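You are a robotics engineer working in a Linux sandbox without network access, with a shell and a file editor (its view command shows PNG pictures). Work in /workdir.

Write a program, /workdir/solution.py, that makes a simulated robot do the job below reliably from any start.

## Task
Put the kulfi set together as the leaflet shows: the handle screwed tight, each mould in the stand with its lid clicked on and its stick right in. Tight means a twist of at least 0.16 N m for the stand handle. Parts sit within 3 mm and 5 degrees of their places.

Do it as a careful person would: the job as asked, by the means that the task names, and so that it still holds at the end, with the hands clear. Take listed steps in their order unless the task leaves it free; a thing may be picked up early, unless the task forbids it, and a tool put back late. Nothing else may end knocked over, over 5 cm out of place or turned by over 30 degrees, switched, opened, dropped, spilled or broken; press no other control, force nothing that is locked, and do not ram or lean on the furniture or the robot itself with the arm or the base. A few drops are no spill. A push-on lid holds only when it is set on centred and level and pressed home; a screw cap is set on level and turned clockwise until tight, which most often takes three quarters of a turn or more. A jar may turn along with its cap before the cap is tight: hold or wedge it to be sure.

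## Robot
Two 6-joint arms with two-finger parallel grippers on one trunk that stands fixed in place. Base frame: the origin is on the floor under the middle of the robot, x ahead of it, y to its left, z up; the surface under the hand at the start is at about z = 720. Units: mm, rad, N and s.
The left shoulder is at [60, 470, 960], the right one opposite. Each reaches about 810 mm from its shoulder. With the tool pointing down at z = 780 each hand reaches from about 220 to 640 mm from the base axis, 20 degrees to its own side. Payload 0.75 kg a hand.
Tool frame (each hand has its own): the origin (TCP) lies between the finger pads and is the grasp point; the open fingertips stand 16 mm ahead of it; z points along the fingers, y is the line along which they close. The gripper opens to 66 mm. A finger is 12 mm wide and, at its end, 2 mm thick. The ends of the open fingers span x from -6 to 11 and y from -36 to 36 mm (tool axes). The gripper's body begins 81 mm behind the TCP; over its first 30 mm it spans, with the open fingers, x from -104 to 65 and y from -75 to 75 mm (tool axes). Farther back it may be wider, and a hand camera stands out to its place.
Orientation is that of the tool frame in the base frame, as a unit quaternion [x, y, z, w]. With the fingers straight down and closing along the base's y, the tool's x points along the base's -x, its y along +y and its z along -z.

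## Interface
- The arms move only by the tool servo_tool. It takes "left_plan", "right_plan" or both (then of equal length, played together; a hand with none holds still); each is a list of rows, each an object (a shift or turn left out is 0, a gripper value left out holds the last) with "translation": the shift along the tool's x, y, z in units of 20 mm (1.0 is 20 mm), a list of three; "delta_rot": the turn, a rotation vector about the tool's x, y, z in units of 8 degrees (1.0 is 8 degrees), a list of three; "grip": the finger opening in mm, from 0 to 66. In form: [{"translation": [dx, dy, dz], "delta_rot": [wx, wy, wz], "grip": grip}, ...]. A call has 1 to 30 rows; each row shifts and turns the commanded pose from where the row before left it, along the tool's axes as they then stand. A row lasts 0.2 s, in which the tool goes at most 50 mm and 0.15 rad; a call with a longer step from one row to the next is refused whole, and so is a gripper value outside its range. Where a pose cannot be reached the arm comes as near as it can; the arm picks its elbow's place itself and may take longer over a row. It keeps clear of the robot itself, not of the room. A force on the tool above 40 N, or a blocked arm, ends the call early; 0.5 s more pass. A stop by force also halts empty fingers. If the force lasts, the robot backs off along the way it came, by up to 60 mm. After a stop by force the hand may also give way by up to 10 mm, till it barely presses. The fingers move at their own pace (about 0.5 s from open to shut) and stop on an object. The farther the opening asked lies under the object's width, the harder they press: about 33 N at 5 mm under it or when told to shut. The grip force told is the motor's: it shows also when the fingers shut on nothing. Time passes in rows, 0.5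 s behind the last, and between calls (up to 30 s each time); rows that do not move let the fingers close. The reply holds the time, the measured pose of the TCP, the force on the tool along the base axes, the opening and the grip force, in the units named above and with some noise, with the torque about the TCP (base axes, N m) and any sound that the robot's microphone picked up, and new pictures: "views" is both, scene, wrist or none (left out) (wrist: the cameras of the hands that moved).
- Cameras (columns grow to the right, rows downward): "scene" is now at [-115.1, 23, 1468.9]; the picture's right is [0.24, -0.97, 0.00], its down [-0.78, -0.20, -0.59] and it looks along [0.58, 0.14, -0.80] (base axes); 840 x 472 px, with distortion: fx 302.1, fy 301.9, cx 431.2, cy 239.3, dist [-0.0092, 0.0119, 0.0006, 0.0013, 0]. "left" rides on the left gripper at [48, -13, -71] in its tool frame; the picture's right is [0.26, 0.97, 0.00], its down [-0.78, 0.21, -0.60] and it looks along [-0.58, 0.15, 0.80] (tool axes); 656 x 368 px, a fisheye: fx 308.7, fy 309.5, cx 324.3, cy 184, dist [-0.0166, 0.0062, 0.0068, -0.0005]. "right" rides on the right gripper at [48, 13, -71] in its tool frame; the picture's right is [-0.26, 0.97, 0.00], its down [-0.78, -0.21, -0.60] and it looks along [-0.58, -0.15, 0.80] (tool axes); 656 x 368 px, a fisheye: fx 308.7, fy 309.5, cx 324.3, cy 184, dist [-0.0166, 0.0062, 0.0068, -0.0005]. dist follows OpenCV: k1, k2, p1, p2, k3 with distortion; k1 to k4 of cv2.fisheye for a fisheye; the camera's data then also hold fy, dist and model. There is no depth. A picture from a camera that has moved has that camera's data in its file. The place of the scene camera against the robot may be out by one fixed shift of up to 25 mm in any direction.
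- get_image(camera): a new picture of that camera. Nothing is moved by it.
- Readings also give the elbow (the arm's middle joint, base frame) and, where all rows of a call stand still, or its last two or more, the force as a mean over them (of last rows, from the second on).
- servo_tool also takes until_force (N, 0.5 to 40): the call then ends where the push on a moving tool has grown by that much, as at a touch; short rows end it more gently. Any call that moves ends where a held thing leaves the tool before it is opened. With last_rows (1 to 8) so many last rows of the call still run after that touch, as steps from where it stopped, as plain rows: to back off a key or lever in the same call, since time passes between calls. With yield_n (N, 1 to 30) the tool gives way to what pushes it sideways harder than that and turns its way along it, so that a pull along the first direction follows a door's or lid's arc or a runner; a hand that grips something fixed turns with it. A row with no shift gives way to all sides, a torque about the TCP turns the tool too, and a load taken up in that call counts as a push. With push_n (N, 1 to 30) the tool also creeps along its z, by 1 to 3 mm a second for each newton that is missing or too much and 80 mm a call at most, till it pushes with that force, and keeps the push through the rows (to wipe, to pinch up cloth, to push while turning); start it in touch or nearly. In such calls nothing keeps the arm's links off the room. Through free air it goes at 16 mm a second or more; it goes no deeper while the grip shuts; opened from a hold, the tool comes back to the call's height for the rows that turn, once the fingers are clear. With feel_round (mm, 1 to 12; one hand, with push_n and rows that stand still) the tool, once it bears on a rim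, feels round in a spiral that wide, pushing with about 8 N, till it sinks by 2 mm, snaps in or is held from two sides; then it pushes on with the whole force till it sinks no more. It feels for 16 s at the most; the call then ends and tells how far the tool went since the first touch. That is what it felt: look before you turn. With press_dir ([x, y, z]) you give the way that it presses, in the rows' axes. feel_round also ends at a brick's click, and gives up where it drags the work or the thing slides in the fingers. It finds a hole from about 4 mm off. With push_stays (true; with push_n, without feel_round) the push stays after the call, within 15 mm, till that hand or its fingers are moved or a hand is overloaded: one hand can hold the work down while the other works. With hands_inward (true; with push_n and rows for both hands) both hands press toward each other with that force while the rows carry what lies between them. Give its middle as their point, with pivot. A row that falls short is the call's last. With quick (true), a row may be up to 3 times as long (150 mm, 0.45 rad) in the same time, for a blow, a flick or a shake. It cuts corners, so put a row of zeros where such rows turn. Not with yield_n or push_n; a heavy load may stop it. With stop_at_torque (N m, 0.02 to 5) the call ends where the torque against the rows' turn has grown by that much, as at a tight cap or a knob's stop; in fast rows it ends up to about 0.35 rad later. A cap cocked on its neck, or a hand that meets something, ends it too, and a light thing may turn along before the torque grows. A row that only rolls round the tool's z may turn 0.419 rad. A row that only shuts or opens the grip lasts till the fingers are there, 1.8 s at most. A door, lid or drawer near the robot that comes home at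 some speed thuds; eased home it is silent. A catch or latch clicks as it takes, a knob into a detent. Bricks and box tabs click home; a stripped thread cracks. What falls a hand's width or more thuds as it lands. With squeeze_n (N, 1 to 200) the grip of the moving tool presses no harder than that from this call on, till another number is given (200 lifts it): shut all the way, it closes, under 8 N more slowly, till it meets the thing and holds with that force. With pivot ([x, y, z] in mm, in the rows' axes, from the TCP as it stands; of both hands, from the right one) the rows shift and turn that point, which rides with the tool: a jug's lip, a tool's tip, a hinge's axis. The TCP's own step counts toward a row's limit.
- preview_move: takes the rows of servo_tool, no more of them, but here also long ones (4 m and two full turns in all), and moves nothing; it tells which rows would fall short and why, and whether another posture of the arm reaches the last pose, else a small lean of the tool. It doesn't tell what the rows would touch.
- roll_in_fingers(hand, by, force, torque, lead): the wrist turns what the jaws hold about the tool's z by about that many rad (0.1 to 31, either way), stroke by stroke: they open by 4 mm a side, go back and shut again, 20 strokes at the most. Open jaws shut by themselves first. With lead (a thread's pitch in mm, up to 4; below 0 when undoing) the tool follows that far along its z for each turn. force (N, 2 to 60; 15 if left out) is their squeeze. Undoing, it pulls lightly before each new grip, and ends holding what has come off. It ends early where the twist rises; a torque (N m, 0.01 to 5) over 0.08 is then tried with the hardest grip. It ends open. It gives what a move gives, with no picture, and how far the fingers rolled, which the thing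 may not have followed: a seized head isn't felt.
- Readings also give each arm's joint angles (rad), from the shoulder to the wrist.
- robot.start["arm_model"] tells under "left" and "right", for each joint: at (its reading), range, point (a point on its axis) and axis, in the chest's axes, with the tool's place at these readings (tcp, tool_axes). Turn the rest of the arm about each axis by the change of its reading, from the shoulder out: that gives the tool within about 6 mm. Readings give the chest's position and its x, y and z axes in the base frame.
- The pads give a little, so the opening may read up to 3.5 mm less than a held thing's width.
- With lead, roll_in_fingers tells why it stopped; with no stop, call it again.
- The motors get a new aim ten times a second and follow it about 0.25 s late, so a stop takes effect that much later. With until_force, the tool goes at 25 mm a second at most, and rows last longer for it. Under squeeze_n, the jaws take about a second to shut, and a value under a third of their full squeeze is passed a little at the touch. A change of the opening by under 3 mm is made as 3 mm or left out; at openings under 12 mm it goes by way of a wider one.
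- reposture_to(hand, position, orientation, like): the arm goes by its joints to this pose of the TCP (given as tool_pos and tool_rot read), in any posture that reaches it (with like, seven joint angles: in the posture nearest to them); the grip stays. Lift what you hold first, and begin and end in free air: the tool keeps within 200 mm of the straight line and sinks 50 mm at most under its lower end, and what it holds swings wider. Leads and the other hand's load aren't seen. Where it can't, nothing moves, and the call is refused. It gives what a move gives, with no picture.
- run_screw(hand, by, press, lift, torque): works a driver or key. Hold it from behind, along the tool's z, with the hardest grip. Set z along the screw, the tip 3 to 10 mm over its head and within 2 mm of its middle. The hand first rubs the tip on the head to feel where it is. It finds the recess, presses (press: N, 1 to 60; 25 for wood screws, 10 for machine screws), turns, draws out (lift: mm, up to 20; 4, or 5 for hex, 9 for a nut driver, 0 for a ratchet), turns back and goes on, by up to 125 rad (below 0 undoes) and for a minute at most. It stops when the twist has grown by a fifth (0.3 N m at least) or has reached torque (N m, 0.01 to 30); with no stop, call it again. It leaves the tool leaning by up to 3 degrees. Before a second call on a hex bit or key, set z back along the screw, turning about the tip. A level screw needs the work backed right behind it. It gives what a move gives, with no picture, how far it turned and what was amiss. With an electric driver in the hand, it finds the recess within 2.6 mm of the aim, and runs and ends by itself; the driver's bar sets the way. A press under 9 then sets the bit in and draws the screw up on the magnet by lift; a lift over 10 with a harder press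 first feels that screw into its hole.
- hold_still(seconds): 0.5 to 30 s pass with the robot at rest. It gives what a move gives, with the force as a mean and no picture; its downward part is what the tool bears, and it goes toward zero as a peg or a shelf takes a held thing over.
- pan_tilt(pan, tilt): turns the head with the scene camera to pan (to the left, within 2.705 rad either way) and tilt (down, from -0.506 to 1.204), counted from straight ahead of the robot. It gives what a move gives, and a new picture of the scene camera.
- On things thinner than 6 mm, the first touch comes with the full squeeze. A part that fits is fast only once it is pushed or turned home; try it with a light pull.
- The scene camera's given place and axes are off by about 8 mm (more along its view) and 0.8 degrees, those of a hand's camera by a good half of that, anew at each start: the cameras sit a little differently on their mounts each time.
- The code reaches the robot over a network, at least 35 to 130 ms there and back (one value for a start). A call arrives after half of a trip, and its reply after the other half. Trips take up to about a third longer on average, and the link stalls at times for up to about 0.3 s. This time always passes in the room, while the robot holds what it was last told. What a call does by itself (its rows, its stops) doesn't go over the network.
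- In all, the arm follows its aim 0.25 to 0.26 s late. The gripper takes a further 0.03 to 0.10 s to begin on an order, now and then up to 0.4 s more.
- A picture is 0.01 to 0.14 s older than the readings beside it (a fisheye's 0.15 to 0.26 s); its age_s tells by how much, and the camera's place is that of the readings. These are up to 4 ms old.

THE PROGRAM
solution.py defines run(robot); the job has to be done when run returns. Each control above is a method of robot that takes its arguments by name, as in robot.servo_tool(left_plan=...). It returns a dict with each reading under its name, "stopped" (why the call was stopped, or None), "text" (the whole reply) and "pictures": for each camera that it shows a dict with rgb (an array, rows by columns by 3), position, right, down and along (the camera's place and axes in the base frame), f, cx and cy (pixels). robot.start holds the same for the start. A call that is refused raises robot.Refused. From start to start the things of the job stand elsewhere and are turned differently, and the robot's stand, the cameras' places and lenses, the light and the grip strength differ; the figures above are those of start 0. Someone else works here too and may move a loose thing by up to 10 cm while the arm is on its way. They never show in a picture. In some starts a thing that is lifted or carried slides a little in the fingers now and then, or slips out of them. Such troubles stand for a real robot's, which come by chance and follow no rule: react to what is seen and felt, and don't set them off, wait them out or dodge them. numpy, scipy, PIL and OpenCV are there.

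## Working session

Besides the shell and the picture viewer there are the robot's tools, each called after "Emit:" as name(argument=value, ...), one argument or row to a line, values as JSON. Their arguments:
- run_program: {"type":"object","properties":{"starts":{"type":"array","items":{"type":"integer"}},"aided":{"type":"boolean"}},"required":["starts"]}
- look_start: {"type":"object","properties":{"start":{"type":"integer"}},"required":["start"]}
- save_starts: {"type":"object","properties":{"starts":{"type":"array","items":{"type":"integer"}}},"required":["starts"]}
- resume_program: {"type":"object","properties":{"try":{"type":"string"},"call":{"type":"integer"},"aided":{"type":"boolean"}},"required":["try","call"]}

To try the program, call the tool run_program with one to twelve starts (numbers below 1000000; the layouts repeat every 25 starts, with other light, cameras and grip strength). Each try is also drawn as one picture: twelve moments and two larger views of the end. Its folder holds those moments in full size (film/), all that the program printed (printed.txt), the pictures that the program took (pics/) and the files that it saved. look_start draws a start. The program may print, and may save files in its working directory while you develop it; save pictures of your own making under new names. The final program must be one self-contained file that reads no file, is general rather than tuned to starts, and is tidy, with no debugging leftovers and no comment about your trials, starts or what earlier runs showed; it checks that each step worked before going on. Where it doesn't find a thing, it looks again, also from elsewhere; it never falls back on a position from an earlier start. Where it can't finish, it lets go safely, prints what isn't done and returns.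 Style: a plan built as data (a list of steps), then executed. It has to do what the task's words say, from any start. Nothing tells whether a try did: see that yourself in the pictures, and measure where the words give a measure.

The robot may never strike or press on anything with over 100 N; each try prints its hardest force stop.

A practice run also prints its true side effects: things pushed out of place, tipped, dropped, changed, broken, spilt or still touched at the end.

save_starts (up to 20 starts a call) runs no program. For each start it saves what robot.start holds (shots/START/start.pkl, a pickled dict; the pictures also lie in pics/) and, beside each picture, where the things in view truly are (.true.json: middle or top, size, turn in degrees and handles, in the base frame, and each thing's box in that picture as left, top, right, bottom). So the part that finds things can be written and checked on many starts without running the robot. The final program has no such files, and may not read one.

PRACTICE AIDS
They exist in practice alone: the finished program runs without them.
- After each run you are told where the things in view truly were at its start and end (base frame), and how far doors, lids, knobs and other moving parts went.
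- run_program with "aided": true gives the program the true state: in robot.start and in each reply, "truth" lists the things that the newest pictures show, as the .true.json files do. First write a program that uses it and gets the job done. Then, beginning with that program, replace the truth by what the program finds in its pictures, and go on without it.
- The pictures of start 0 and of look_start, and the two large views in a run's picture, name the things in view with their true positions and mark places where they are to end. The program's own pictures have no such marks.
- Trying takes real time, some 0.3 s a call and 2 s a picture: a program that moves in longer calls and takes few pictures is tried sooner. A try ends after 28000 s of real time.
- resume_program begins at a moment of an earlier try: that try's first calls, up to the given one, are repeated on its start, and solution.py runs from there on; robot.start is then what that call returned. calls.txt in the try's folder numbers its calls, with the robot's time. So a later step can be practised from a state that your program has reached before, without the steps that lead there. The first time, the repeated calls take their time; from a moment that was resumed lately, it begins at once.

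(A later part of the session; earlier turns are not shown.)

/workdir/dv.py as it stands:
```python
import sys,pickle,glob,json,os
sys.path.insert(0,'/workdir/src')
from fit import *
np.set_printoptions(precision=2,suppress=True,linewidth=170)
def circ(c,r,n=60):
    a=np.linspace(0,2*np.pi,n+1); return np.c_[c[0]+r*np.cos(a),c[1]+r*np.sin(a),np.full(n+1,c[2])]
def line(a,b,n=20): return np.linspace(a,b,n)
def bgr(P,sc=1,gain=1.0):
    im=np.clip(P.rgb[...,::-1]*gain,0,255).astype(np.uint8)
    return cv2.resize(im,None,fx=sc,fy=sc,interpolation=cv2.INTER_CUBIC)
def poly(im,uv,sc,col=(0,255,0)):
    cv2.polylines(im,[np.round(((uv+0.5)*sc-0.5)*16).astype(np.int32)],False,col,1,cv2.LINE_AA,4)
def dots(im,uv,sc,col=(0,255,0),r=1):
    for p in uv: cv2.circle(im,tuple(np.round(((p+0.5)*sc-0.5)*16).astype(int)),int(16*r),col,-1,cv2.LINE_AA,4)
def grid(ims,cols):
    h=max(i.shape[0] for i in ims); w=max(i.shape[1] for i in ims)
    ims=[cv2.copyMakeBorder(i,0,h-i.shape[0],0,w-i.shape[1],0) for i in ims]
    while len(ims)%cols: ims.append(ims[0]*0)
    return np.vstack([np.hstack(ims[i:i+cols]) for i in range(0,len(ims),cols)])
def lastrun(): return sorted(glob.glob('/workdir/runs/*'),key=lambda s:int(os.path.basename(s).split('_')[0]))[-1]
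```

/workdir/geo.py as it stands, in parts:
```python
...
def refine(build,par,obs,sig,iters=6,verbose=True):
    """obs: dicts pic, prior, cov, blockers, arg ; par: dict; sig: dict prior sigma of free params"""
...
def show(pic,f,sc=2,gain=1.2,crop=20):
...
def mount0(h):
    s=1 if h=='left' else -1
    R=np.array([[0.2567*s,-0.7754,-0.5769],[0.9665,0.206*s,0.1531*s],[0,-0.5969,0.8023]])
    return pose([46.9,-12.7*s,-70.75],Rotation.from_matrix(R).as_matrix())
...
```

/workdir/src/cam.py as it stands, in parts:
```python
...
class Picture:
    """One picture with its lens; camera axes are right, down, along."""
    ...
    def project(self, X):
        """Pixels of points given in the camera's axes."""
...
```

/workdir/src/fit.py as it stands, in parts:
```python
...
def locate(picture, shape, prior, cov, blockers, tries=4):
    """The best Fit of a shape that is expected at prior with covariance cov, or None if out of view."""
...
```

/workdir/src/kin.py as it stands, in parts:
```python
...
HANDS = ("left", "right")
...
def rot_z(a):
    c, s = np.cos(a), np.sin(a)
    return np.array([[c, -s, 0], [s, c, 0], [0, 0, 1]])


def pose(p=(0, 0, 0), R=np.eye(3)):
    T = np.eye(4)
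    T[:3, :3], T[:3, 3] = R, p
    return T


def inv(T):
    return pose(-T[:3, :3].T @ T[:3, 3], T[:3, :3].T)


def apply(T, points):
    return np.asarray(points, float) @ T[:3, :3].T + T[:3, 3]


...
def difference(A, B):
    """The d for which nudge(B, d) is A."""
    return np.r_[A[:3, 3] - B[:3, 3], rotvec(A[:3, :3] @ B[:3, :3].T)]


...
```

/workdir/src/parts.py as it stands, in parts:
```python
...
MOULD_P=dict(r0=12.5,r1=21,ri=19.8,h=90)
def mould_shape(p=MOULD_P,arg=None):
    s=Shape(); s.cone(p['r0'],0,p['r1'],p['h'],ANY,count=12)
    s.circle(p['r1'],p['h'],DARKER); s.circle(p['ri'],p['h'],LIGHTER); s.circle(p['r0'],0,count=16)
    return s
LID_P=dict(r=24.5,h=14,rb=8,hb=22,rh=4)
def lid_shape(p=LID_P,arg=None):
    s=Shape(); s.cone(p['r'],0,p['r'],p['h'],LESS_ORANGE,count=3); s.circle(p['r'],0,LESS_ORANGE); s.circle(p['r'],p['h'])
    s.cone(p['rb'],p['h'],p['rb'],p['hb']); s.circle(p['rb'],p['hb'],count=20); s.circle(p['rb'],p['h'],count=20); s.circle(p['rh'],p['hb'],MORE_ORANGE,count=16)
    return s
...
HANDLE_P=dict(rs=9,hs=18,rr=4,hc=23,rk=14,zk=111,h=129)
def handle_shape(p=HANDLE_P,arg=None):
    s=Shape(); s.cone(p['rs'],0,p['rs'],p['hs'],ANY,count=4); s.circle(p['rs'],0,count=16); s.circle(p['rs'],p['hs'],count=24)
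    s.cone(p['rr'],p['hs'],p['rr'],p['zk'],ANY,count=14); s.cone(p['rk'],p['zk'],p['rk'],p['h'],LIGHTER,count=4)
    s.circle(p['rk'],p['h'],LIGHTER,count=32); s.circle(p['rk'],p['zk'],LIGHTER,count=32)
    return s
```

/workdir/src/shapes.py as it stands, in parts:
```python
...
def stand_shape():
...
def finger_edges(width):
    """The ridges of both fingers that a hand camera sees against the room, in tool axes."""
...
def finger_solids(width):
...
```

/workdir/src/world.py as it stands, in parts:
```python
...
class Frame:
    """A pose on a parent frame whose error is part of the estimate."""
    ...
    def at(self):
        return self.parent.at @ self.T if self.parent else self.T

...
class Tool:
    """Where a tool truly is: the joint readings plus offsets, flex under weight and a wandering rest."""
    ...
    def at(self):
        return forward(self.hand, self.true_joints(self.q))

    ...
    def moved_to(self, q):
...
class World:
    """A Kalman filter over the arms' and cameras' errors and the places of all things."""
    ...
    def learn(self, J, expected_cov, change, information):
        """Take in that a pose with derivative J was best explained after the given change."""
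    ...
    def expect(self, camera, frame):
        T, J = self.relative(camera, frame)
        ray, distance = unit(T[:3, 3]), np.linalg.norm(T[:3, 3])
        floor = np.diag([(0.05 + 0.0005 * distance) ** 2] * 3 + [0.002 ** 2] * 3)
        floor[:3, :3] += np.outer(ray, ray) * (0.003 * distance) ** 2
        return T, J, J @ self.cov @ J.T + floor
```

View /workdir/runs/006_start0/film.png

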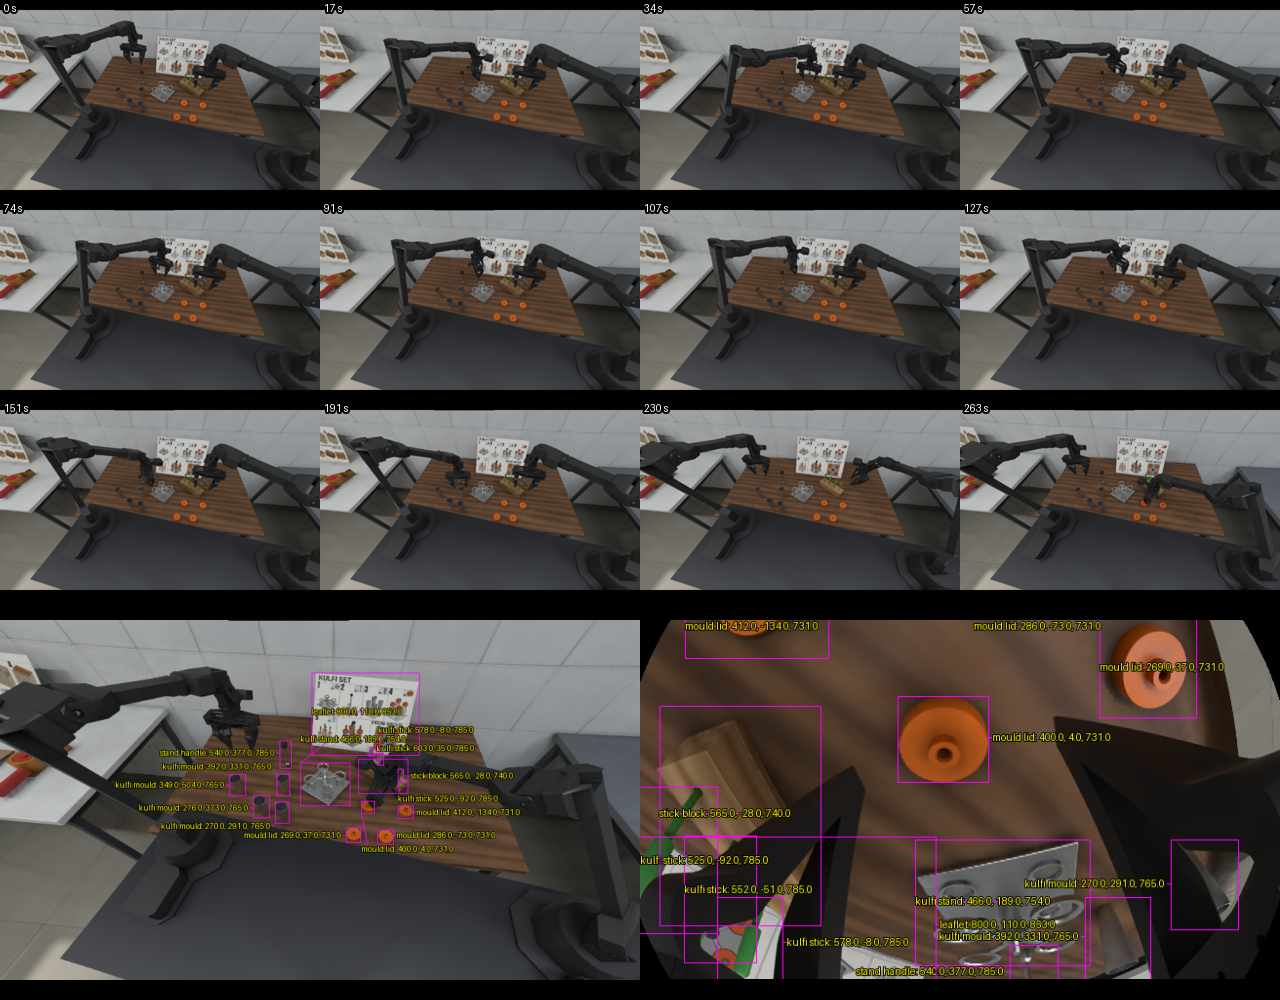

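```bash
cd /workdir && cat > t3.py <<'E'
from geo import *
L=pickle.load(open('runs/006_start0/log.pkl','rb'))
print(len(L))
ims=[bgr(Picture(l['pic']),1,1.2) for l in L]
for i,im in enumerate(ims): cv2.putText(im,str(i),(60,30),0,0.8,(0,255,255),2)
cv2.imwrite('v/a.png',grid([ims[i] for i in (0,5,6,7,8,12,13,14,15)],3))
cv2.imwrite('v/b.png',grid([ims[i] for i in (19,23,24,25,26,30,31,32,33)],3))
E
python3 t3.py
```

```text
37
```

View /workdir/v/a.png

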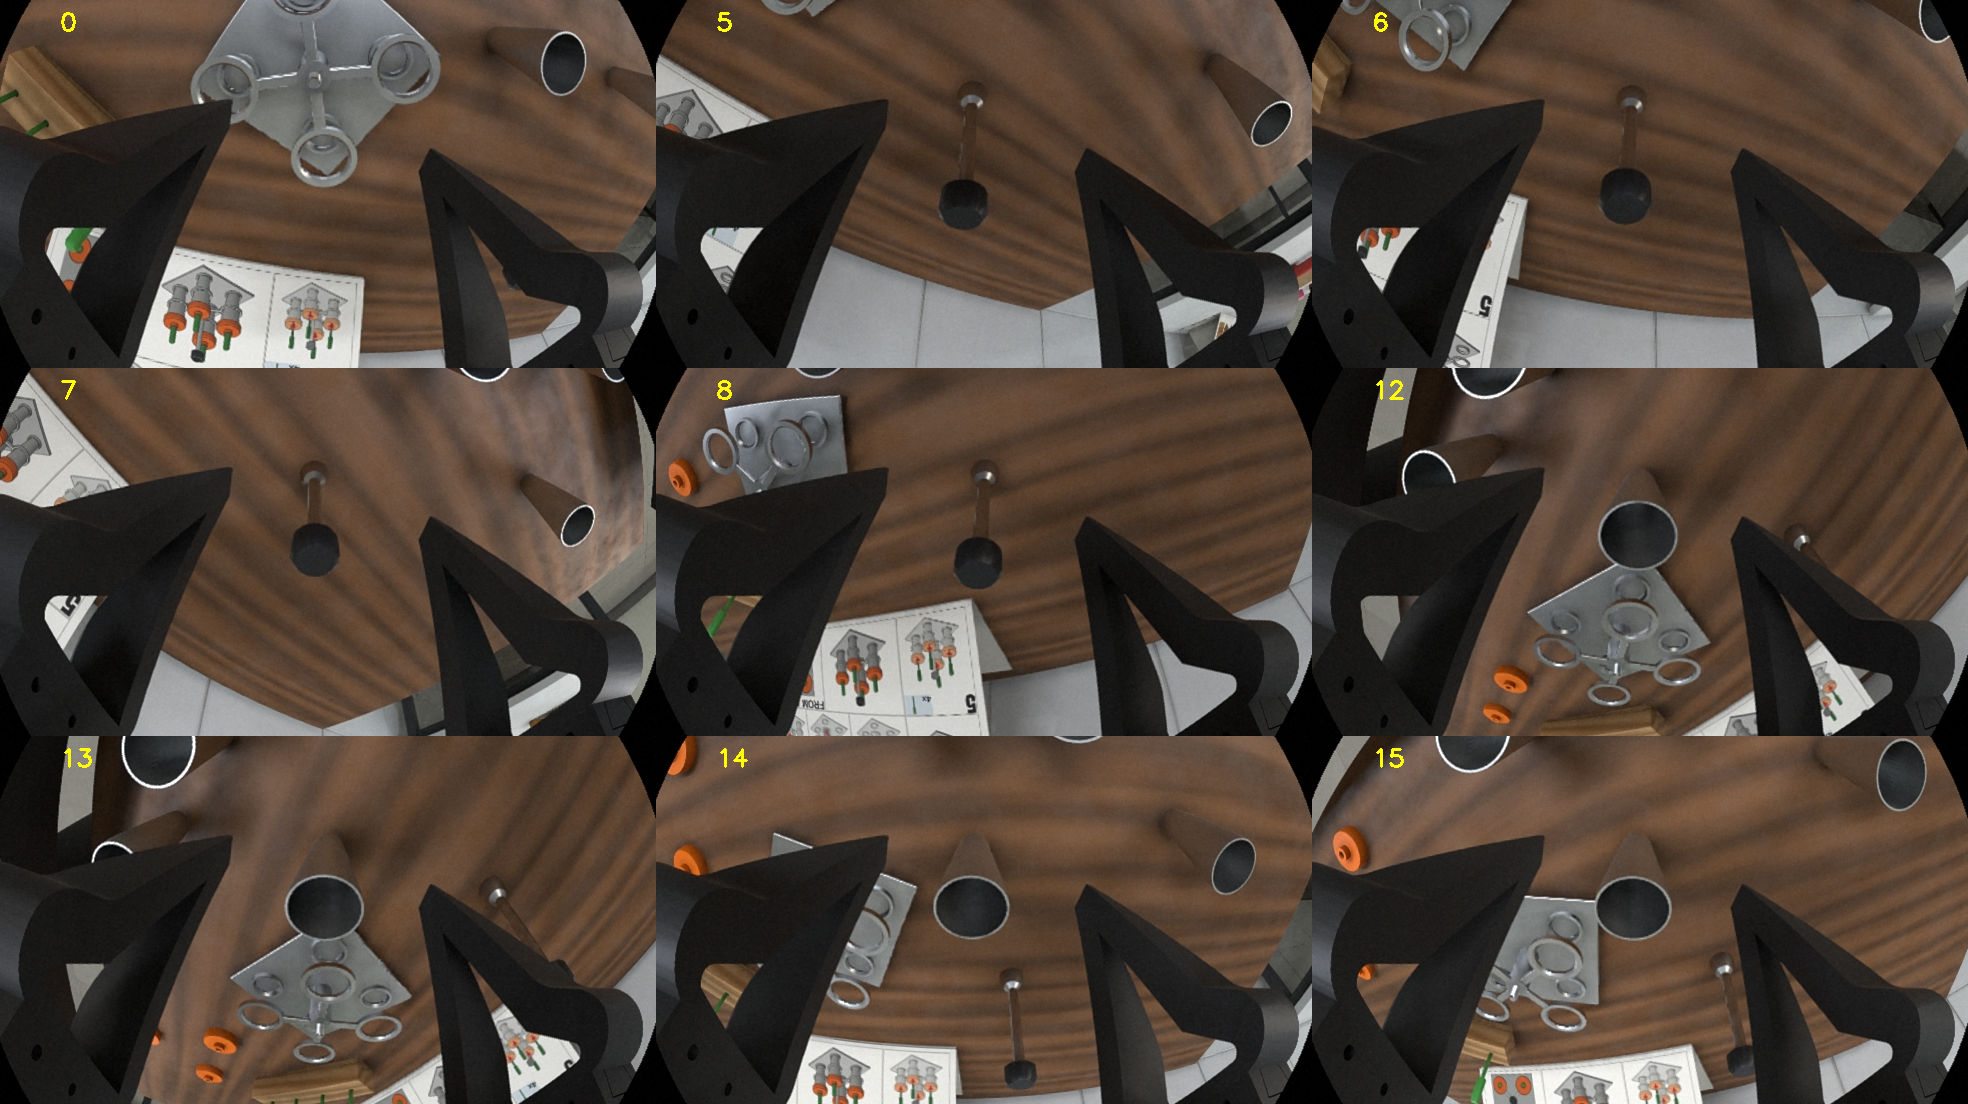

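View /workdir/v/b.png

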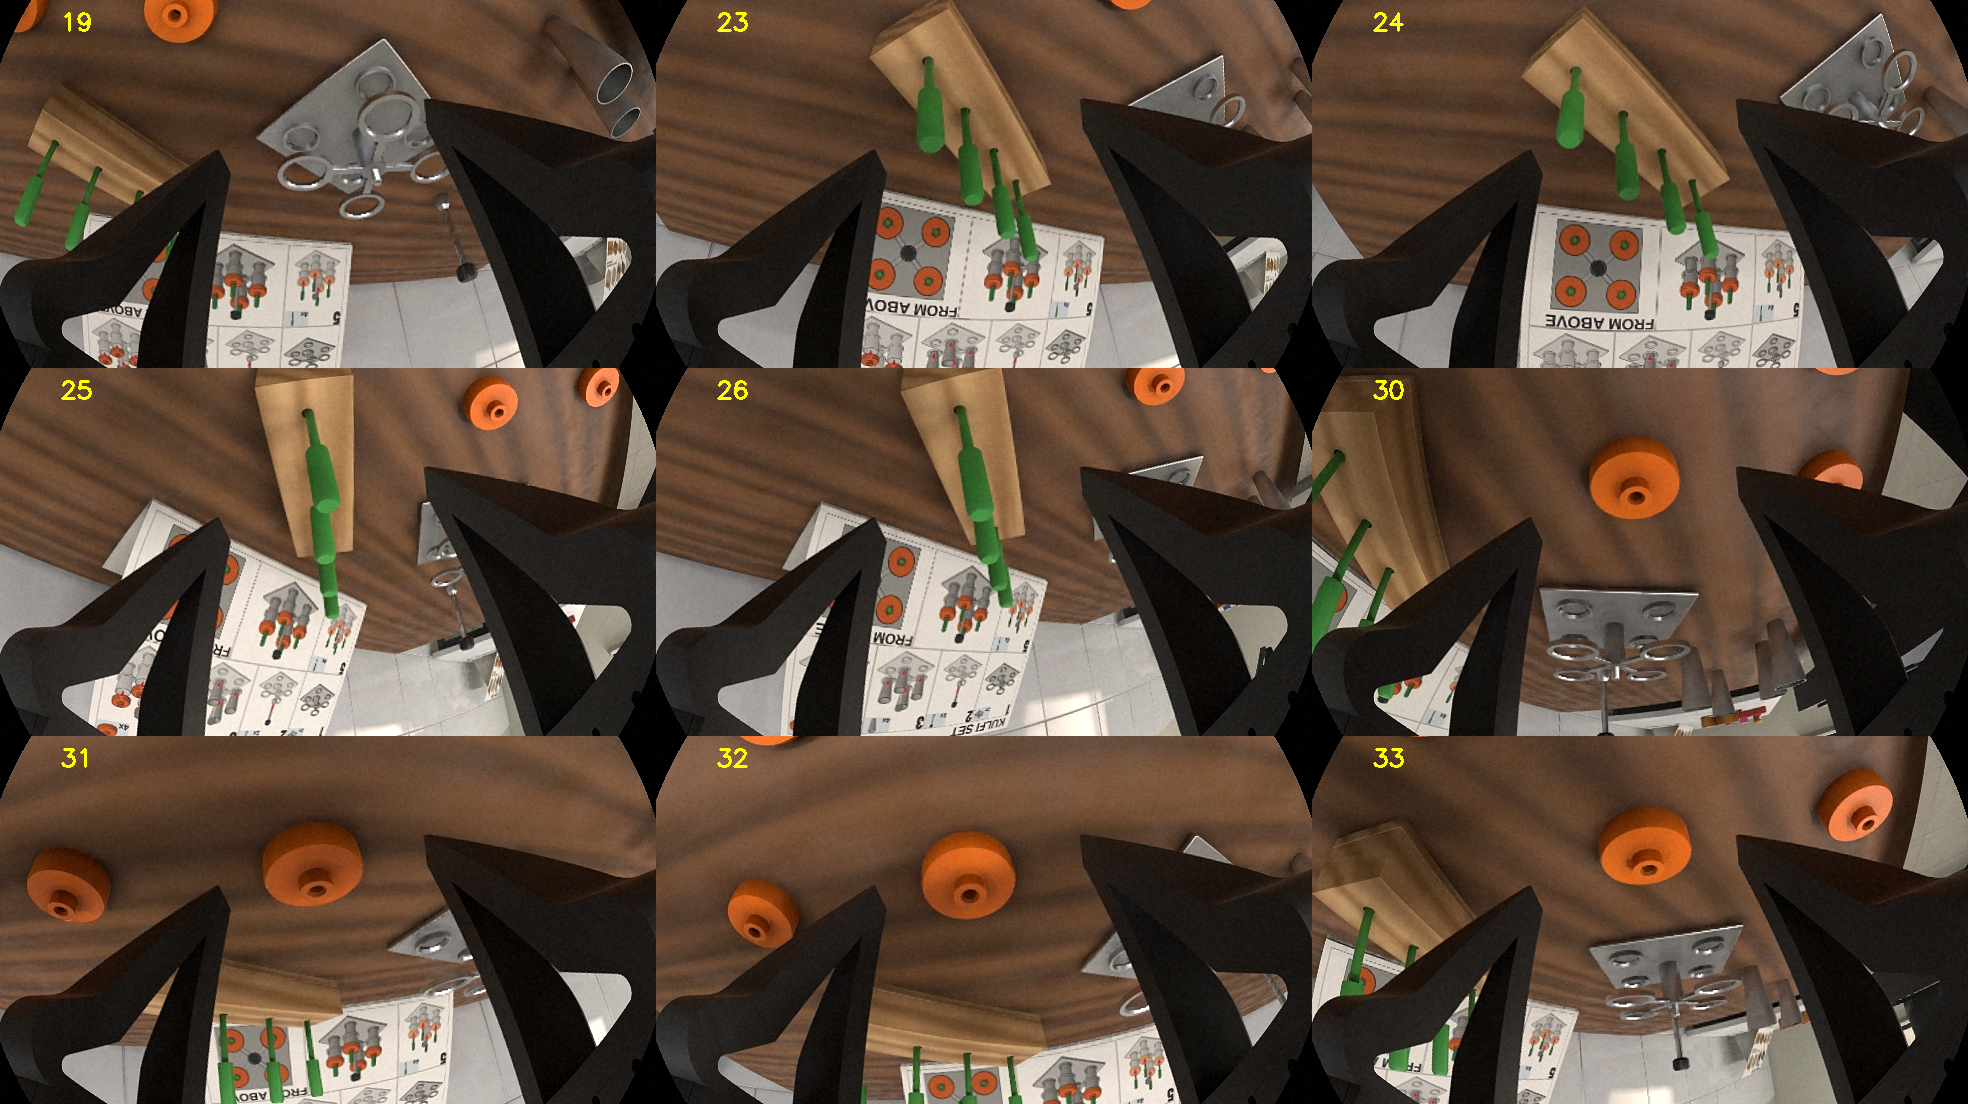

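```bash
cd /workdir && python3 - <<'E'
import json
for c in ('scene',):
    d=json.load(open(f'shots/0/pics/000_{c}.true.json'))
    for t in (d if isinstance(d,list) else d.get('things',d)): print(t)
E
cat > t4.py <<'E'
from geo import *
from world import *
L=pickle.load(open('runs/006_start0/log.pkl','rb'))
W=World(); tools={}; cams={}; fing={}
for h in HANDS:
    l=[l for l in L if l['h']==h][0]
    tools[h]=Tool(W,h,l['q']); cams[h]=Frame(W,tools[h],mount0(h),np.repeat([3.8,0.006],3))
S=stand_shape()
things={'stand':(S,Frame(W,W.table,pose([466,189,0],rot_z(np.radians(-113))),[0.4,0.4,.02,1e-4,1e-4,0.006]))}
for k,sh,p in (('handle',handle_shape(),(540,377,0)),('mould',mould_shape(),(392,331,0)),('lid',lid_shape(),(400,4,0))):
    things[k]=(sh,Frame(W,W.table,pose(p),[0.4,0.4,0.05,1e-3,1e-3,1e-4]))
ims=[]
for i,l in enumerate(L):
    h=l['h']; P=Picture(l['pic']); tools[h].moved_to(l['q'])
    if i in(0,1,2,19,20,21):
        T,J,cov=W.expect(cams[h],tools[h]); f=locate(P,finger_edges(l['w']),T,cov,[]); W.learn(J,cov,difference(f.T,T),f.information); print('fingers',round(f.support,2),round(f.surprise,1))
    bl=[(finger_solids(l['w']),inv(cams[h].T),1.0)]
    T,J,cov=W.expect(cams[h],things['stand'][1]); f=locate(P,S,T,cov,bl,tries=8)
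    if f and f.count>100:
        print(i,f.count,round(f.support,2),round(f.surprise,1),difference(f.T,T)*[1,1,1,1e3,1e3,1e3])
        if f.support>0.55: W.learn(J,cov,difference(f.T,T),f.information)
        ims.append(show(P,f,1))
    l['P']=P; l['bl']=bl; l['cam']=cams[h].at
for h in HANDS: print(h,tools[h].errors[:12]*1e3,difference(cams[h].T,mount0(h))*[1,1,1,1e3,1e3,1e3])
print(W.table.at[:3,3])
for l in L:
    h=l['h']; tools[h].moved_to(l['q']); tools[h].errors[12:]=0; l['cam2']=cams[h].at
pickle.dump([{k:l[k] for k in('pic','bl','cam','cam2','h')} for l in L],open('views6.pkl','wb'))
cv2.imwrite('v/a.png',grid(ims,6))
E
time python3 t4.py
```

```text
{'name': 'kulfi stand', 'centre': [466.0, 189.0, 754.0], 'size': [146.0, 146.0, 68.0], 'yaw': -113.0, 'tilt': 0, 'foot_top_z': [720.0, 788.0], 'box': [394, 187, 459, 243]}
{'name': 'kulfi mould', 'centre': [270.0, 291.0, 765.0], 'size': [42.0, 42.0, 90.0], 'yaw': 1.0, 'tilt': 0, 'foot_top_z': [720.0, 810.0], 'box': [361, 238, 379, 266]}
{'name': 'kulfi stick', 'centre': [603.0, 35.0, 785.0], 'size': [13.0, 13.0, 114.0], 'yaw': -121.0, 'tilt': 2, 'foot_top_z': [728.0, 842.0], 'box': [483, 166, 490, 187]}
{'name': 'kulfi mould', 'centre': [276.0, 373.0, 765.0], 'size': [42.0, 42.0, 90.0], 'yaw': 137.0, 'tilt': 0, 'foot_top_z': [720.0, 810.0], 'box': [332, 230, 353, 259]}
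{'name': 'kulfi stick', 'centre': [578.0, -8.0, 785.0], 'size': [13.0, 13.0, 114.0], 'yaw': -121.0, 'tilt': 2, 'foot_top_z': [728.0, 842.0], 'box': [495, 174, 503, 195]}
{'name': 'kulfi mould', 'centre': [392.0, 331.0, 765.0], 'size': [42.0, 42.0, 90.0], 'yaw': -141.0, 'tilt': 0, 'foot_top_z': [720.0, 810.0], 'box': [363, 202, 380, 230]}
{'name': 'kulfi stick', 'centre': [552.0, -51.0, 785.0], 'size': [13.0, 13.0, 114.0], 'yaw': -121.0, 'tilt': 2, 'foot_top_z': [728.0, 842.0]}
{'name': 'kulfi mould', 'centre': [349.0, 504.0, 765.0], 'size': [42.0, 42.0, 90.0], 'yaw': 122.0, 'tilt': 0, 'foot_top_z': [720.0, 810.0], 'box': [301, 202, 322, 230]}
{'name': 'kulfi stick', 'centre': [525.0, -92.0, 785.0], 'size': [13.0, 13.0, 114.0], 'yaw': -121.0, 'tilt': 2, 'foot_top_z': [728.0, 842.0], 'box': [521, 191, 531, 212]}
{'name': 'mould lid', 'centre': [269.0, 37.0, 731.0], 'size': [49.0, 49.0, 22.0], 'yaw': -55.0, 'tilt': 0, 'foot_top_z': [720.0, 742.0], 'box': [454, 272, 473, 291]}
{'name': 'mould lid', 'centre': [286.0, -73.0, 731.0], 'size': [49.0, 49.0, 22.0], 'yaw': -88.0, 'tilt': 0, 'foot_top_z': [720.0, 742.0], 'box': [495, 275, 516, 294]}
{'name': 'mould lid', 'centre': [400.0, 4.0, 731.0], 'size': [49.0, 49.0, 22.0], 'yaw': -97.0, 'tilt': 0, 'foot_top_z': [720.0, 742.0], 'box': [474, 236, 492, 253]}
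{'name': 'mould lid', 'centre': [412.0, -134.0, 731.0], 'size': [49.0, 49.0, 22.0], 'yaw': -80.0, 'tilt': 0, 'foot_top_z': [720.0, 742.0], 'box': [522, 243, 542, 260]}
{'name': 'stand handle', 'centre': [540.0, 377.0, 785.0], 'size': [28.0, 28.0, 129.0], 'yaw': -69.0, 'tilt': 0, 'foot_top_z': [720.0, 849.0], 'box': [367, 158, 382, 194]}
{'name': 'stick block', 'centre': [565.0, -28.0, 740.0], 'size': [200.0, 60.0, 40.0], 'yaw': -121.0, 'tilt': 0, 'foot_top_z': [720.0, 760.0], 'box': [470, 179, 535, 229]}
fingers 0.93 0.6
0 691 0.65 2.7 [ -8.77   2.54   5.4  -29.65 -30.55   2.54]
fingers 0.91 0.1
1 854 0.67 7.2 [-2.25  2.52  0.57 -4.8   0.22  1.24]
fingers 0.94 0.0
2 810 0.66 0.9 [ 0.59  0.21  0.58 -0.79  1.19  0.71]
3 823 0.66 4.3 [-1.24  1.34  0.32 -3.15 -0.31 -1.13]
4 772 0.66 4.1 [ 1.52  0.11  0.89 -0.68  0.96  1.69]
6 197 0.74 1.7 [ 0.43  0.51 -0.37 -2.7  -1.15 -1.42]
8 412 0.66 5.1 [-1.27  1.23 -0.28 -4.17 -1.1  -0.14]
9 526 0.67 0.2 [ 0.16  0.04 -0.08 -0.77 -0.49  0.77]
10 452 0.68 0.3 [ 0.14 -0.02 -0.21 -0.67 -0.93 -0.08]
11 383 0.71 2.9 [-0.02  1.08  1.21 -2.41  1.72 -1.43]
12 826 0.63 7.1 [-1.83  0.55  0.5   0.43 -1.64  0.74]
13 824 0.6 2.4 [-0.49  0.39  0.04  1.14  0.47  0.4 ]
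14 269 0.69 1.5 [-0.14  0.47  0.86 -0.24  1.77 -0.7 ]
15 568 0.63 1.3 [-0.49  0.14  0.42 -0.08  0.93  1.4 ]
16 214 0.74 2.0 [-0.19  0.7   0.76 -0.12  1.17 -1.4 ]
17 278 0.75 3.9 [-0.06  0.53  1.06 -0.5  -0.22 -1.88]
18 632 0.63 3.4 [-1.21  0.17  0.5  -0.07 -0.23  0.25]
fingers 0.94 1.5
19 755 0.67 17.5 [-12.82   1.14   3.91   5.96 -28.95 -49.41]
fingers 0.91 0.5
20 839 0.65 10.3 [ 0.18 -4.12  0.23  8.01 -6.04  4.22]
fingers 0.94 0.4
21 735 0.66 11.7 [-0.2   1.57  2.65  1.51  1.34 -5.53]
22 835 0.64 25.2 [ 0.33  1.22  3.81  1.09 -5.63 12.94]
23 168 0.72 14.0 [ 0.82 -3.46 -2.49  4.35  3.17  0.81]
24 426 0.67 3.5 [ 1.55 -0.15  1.29  1.04 -1.75  1.25]
25 218 0.66 12.0 [ 2.82 -3.09 -0.59  6.72  2.23  0.44]
27 479 0.67 13.0 [ 0.63 -1.99 -3.06  2.58  0.68  0.7 ]
28 628 0.59 1.2 [ 0.37 -1.    0.48  2.62 -0.94  0.96]
29 101 0.78 3.3 [ 0.38 -0.78  0.56 -1.05  1.37 -4.1 ]
30 802 0.64 3.8 [ 0.59  1.38 -0.91 -2.17 -0.66  0.25]
31 264 0.63 5.1 [-0.54  1.44 -1.25  0.01 -0.19 -0.72]
32 104 0.78 3.3 [-0.79  0.78  0.55 -1.51 -1.    0.45]
33 843 0.61 1.6 [-0.89  0.16 -0.8  -0.79 -2.79 -0.07]
35 411 0.63 1.5 [-0.52  0.68 -0.65 -1.37  0.22  0.53]
36 817 0.7 2.3 [0.74 0.85 0.07 0.3  0.82 1.39]
left [ 11.92  13.29  -8.66  -4.63  43.77 -24.82   0.    -0.67  -2.06   2.6    3.49   0.  ] [-1.52 -0.91 -0.33  5.05  4.8   3.21]
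right [ -8.68 -28.93  42.25  47.72 -61.21  -8.65   0.     0.33   1.66  11.54  -4.21  -0.  ] [-2.41  0.01  3.49 -0.34 -0.94  0.85]
[  0.     0.   718.94]
real	0m2.870s
user	0m2.615s
sys	0m0.400s
```

```bash
cd /workdir && cat > t5.py <<'E'
from geo import *
from world import *
V=pickle.load(open('views6.pkl','rb'))
for v in V: v['P']=Picture(v['pic'])
def obs(p,idx,s=1.2,sr=0.004):
    o=[]
    for i in idx:
        v=V[i]; T=inv(v['cam'])@pose(p)
        o.append(dict(pic=v['P'],prior=T,cov=np.diag([s**2]*3+[sr**2]*3),blockers=v['bl']))
    return o
def zoom(o,name,sc=4):
    cv2.imwrite(name,grid([x for k in o for x in (show(k['pic'],k['fit'],sc,1.4,8),)]+[raw(k,sc) for k in o],len(o)))
def raw(k,sc):
    f=k['fit']; uv=k['pic'].project(apply(f.T,f.line.points)); im=bgr(k['pic'],sc,1.6)
    a=np.maximum((uv.min(0)-8)*sc,0).astype(int); b=((uv.max(0)+8)*sc).astype(int); return im[a[1]:b[1],a[0]:b[0]].copy()
if __name__=='__main__':
    z=719.3
    o=obs((392,331,z),range(12,19)); p=refine(mould_shape,MOULD_P,o,dict(r0=3,r1=1,ri=1,h=0.3)); zoom(o[:5],'v/a.png')
    o=obs((400,4,z),range(30,37)); p=refine(lid_shape,LID_P,o,dict(r=0.3,h=3,rb=2,hb=0.3,rh=1)); zoom(o[:4],'v/b.png')
    o=obs((540,377,z),range(5,12)); p=refine(handle_shape,HANDLE_P,o,dict(rs=2,hs=3,rr=1,rk=0.5,zk=3,h=0.3)); zoom(o[:7],'v/c.png')
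E
python3 t5.py
```

```text
0 0.732 {'r0': 12.57, 'r1': 21.6, 'ri': 19.95, 'h': 89.15}
5 0.859 {'r0': 12.61, 'r1': 21.65, 'ri': 19.97, 'h': 89.02}
sd {'r0': 0.1, 'r1': 0.06, 'ri': 0.06, 'h': 0.24}
0 0.617 {'r': 24.82, 'h': 14.88, 'rb': 8.41, 'hb': 22.81, 'rh': 4.44}
5 0.762 {'r': 24.73, 'h': 15.05, 'rb': 8.46, 'hb': 23.01, 'rh': 4.54}
sd {'r': 0.07, 'h': 0.08, 'rb': 0.03, 'hb': 0.09, 'rh': 0.03}
0 0.374 {'rs': 8.85, 'hs': 17.41, 'rr': 4.27, 'rk': 13.65, 'zk': 111.19, 'h': 129.46}
5 0.439 {'rs': 8.74, 'hs': 15.07, 'rr': 4.71, 'rk': 13.61, 'zk': 110.96, 'h': 129.12}
sd {'rs': 0.05, 'hs': 0.3, 'rr': 0.04, 'rk': 0.05, 'zk': 0.25, 'h': 0.23}
```

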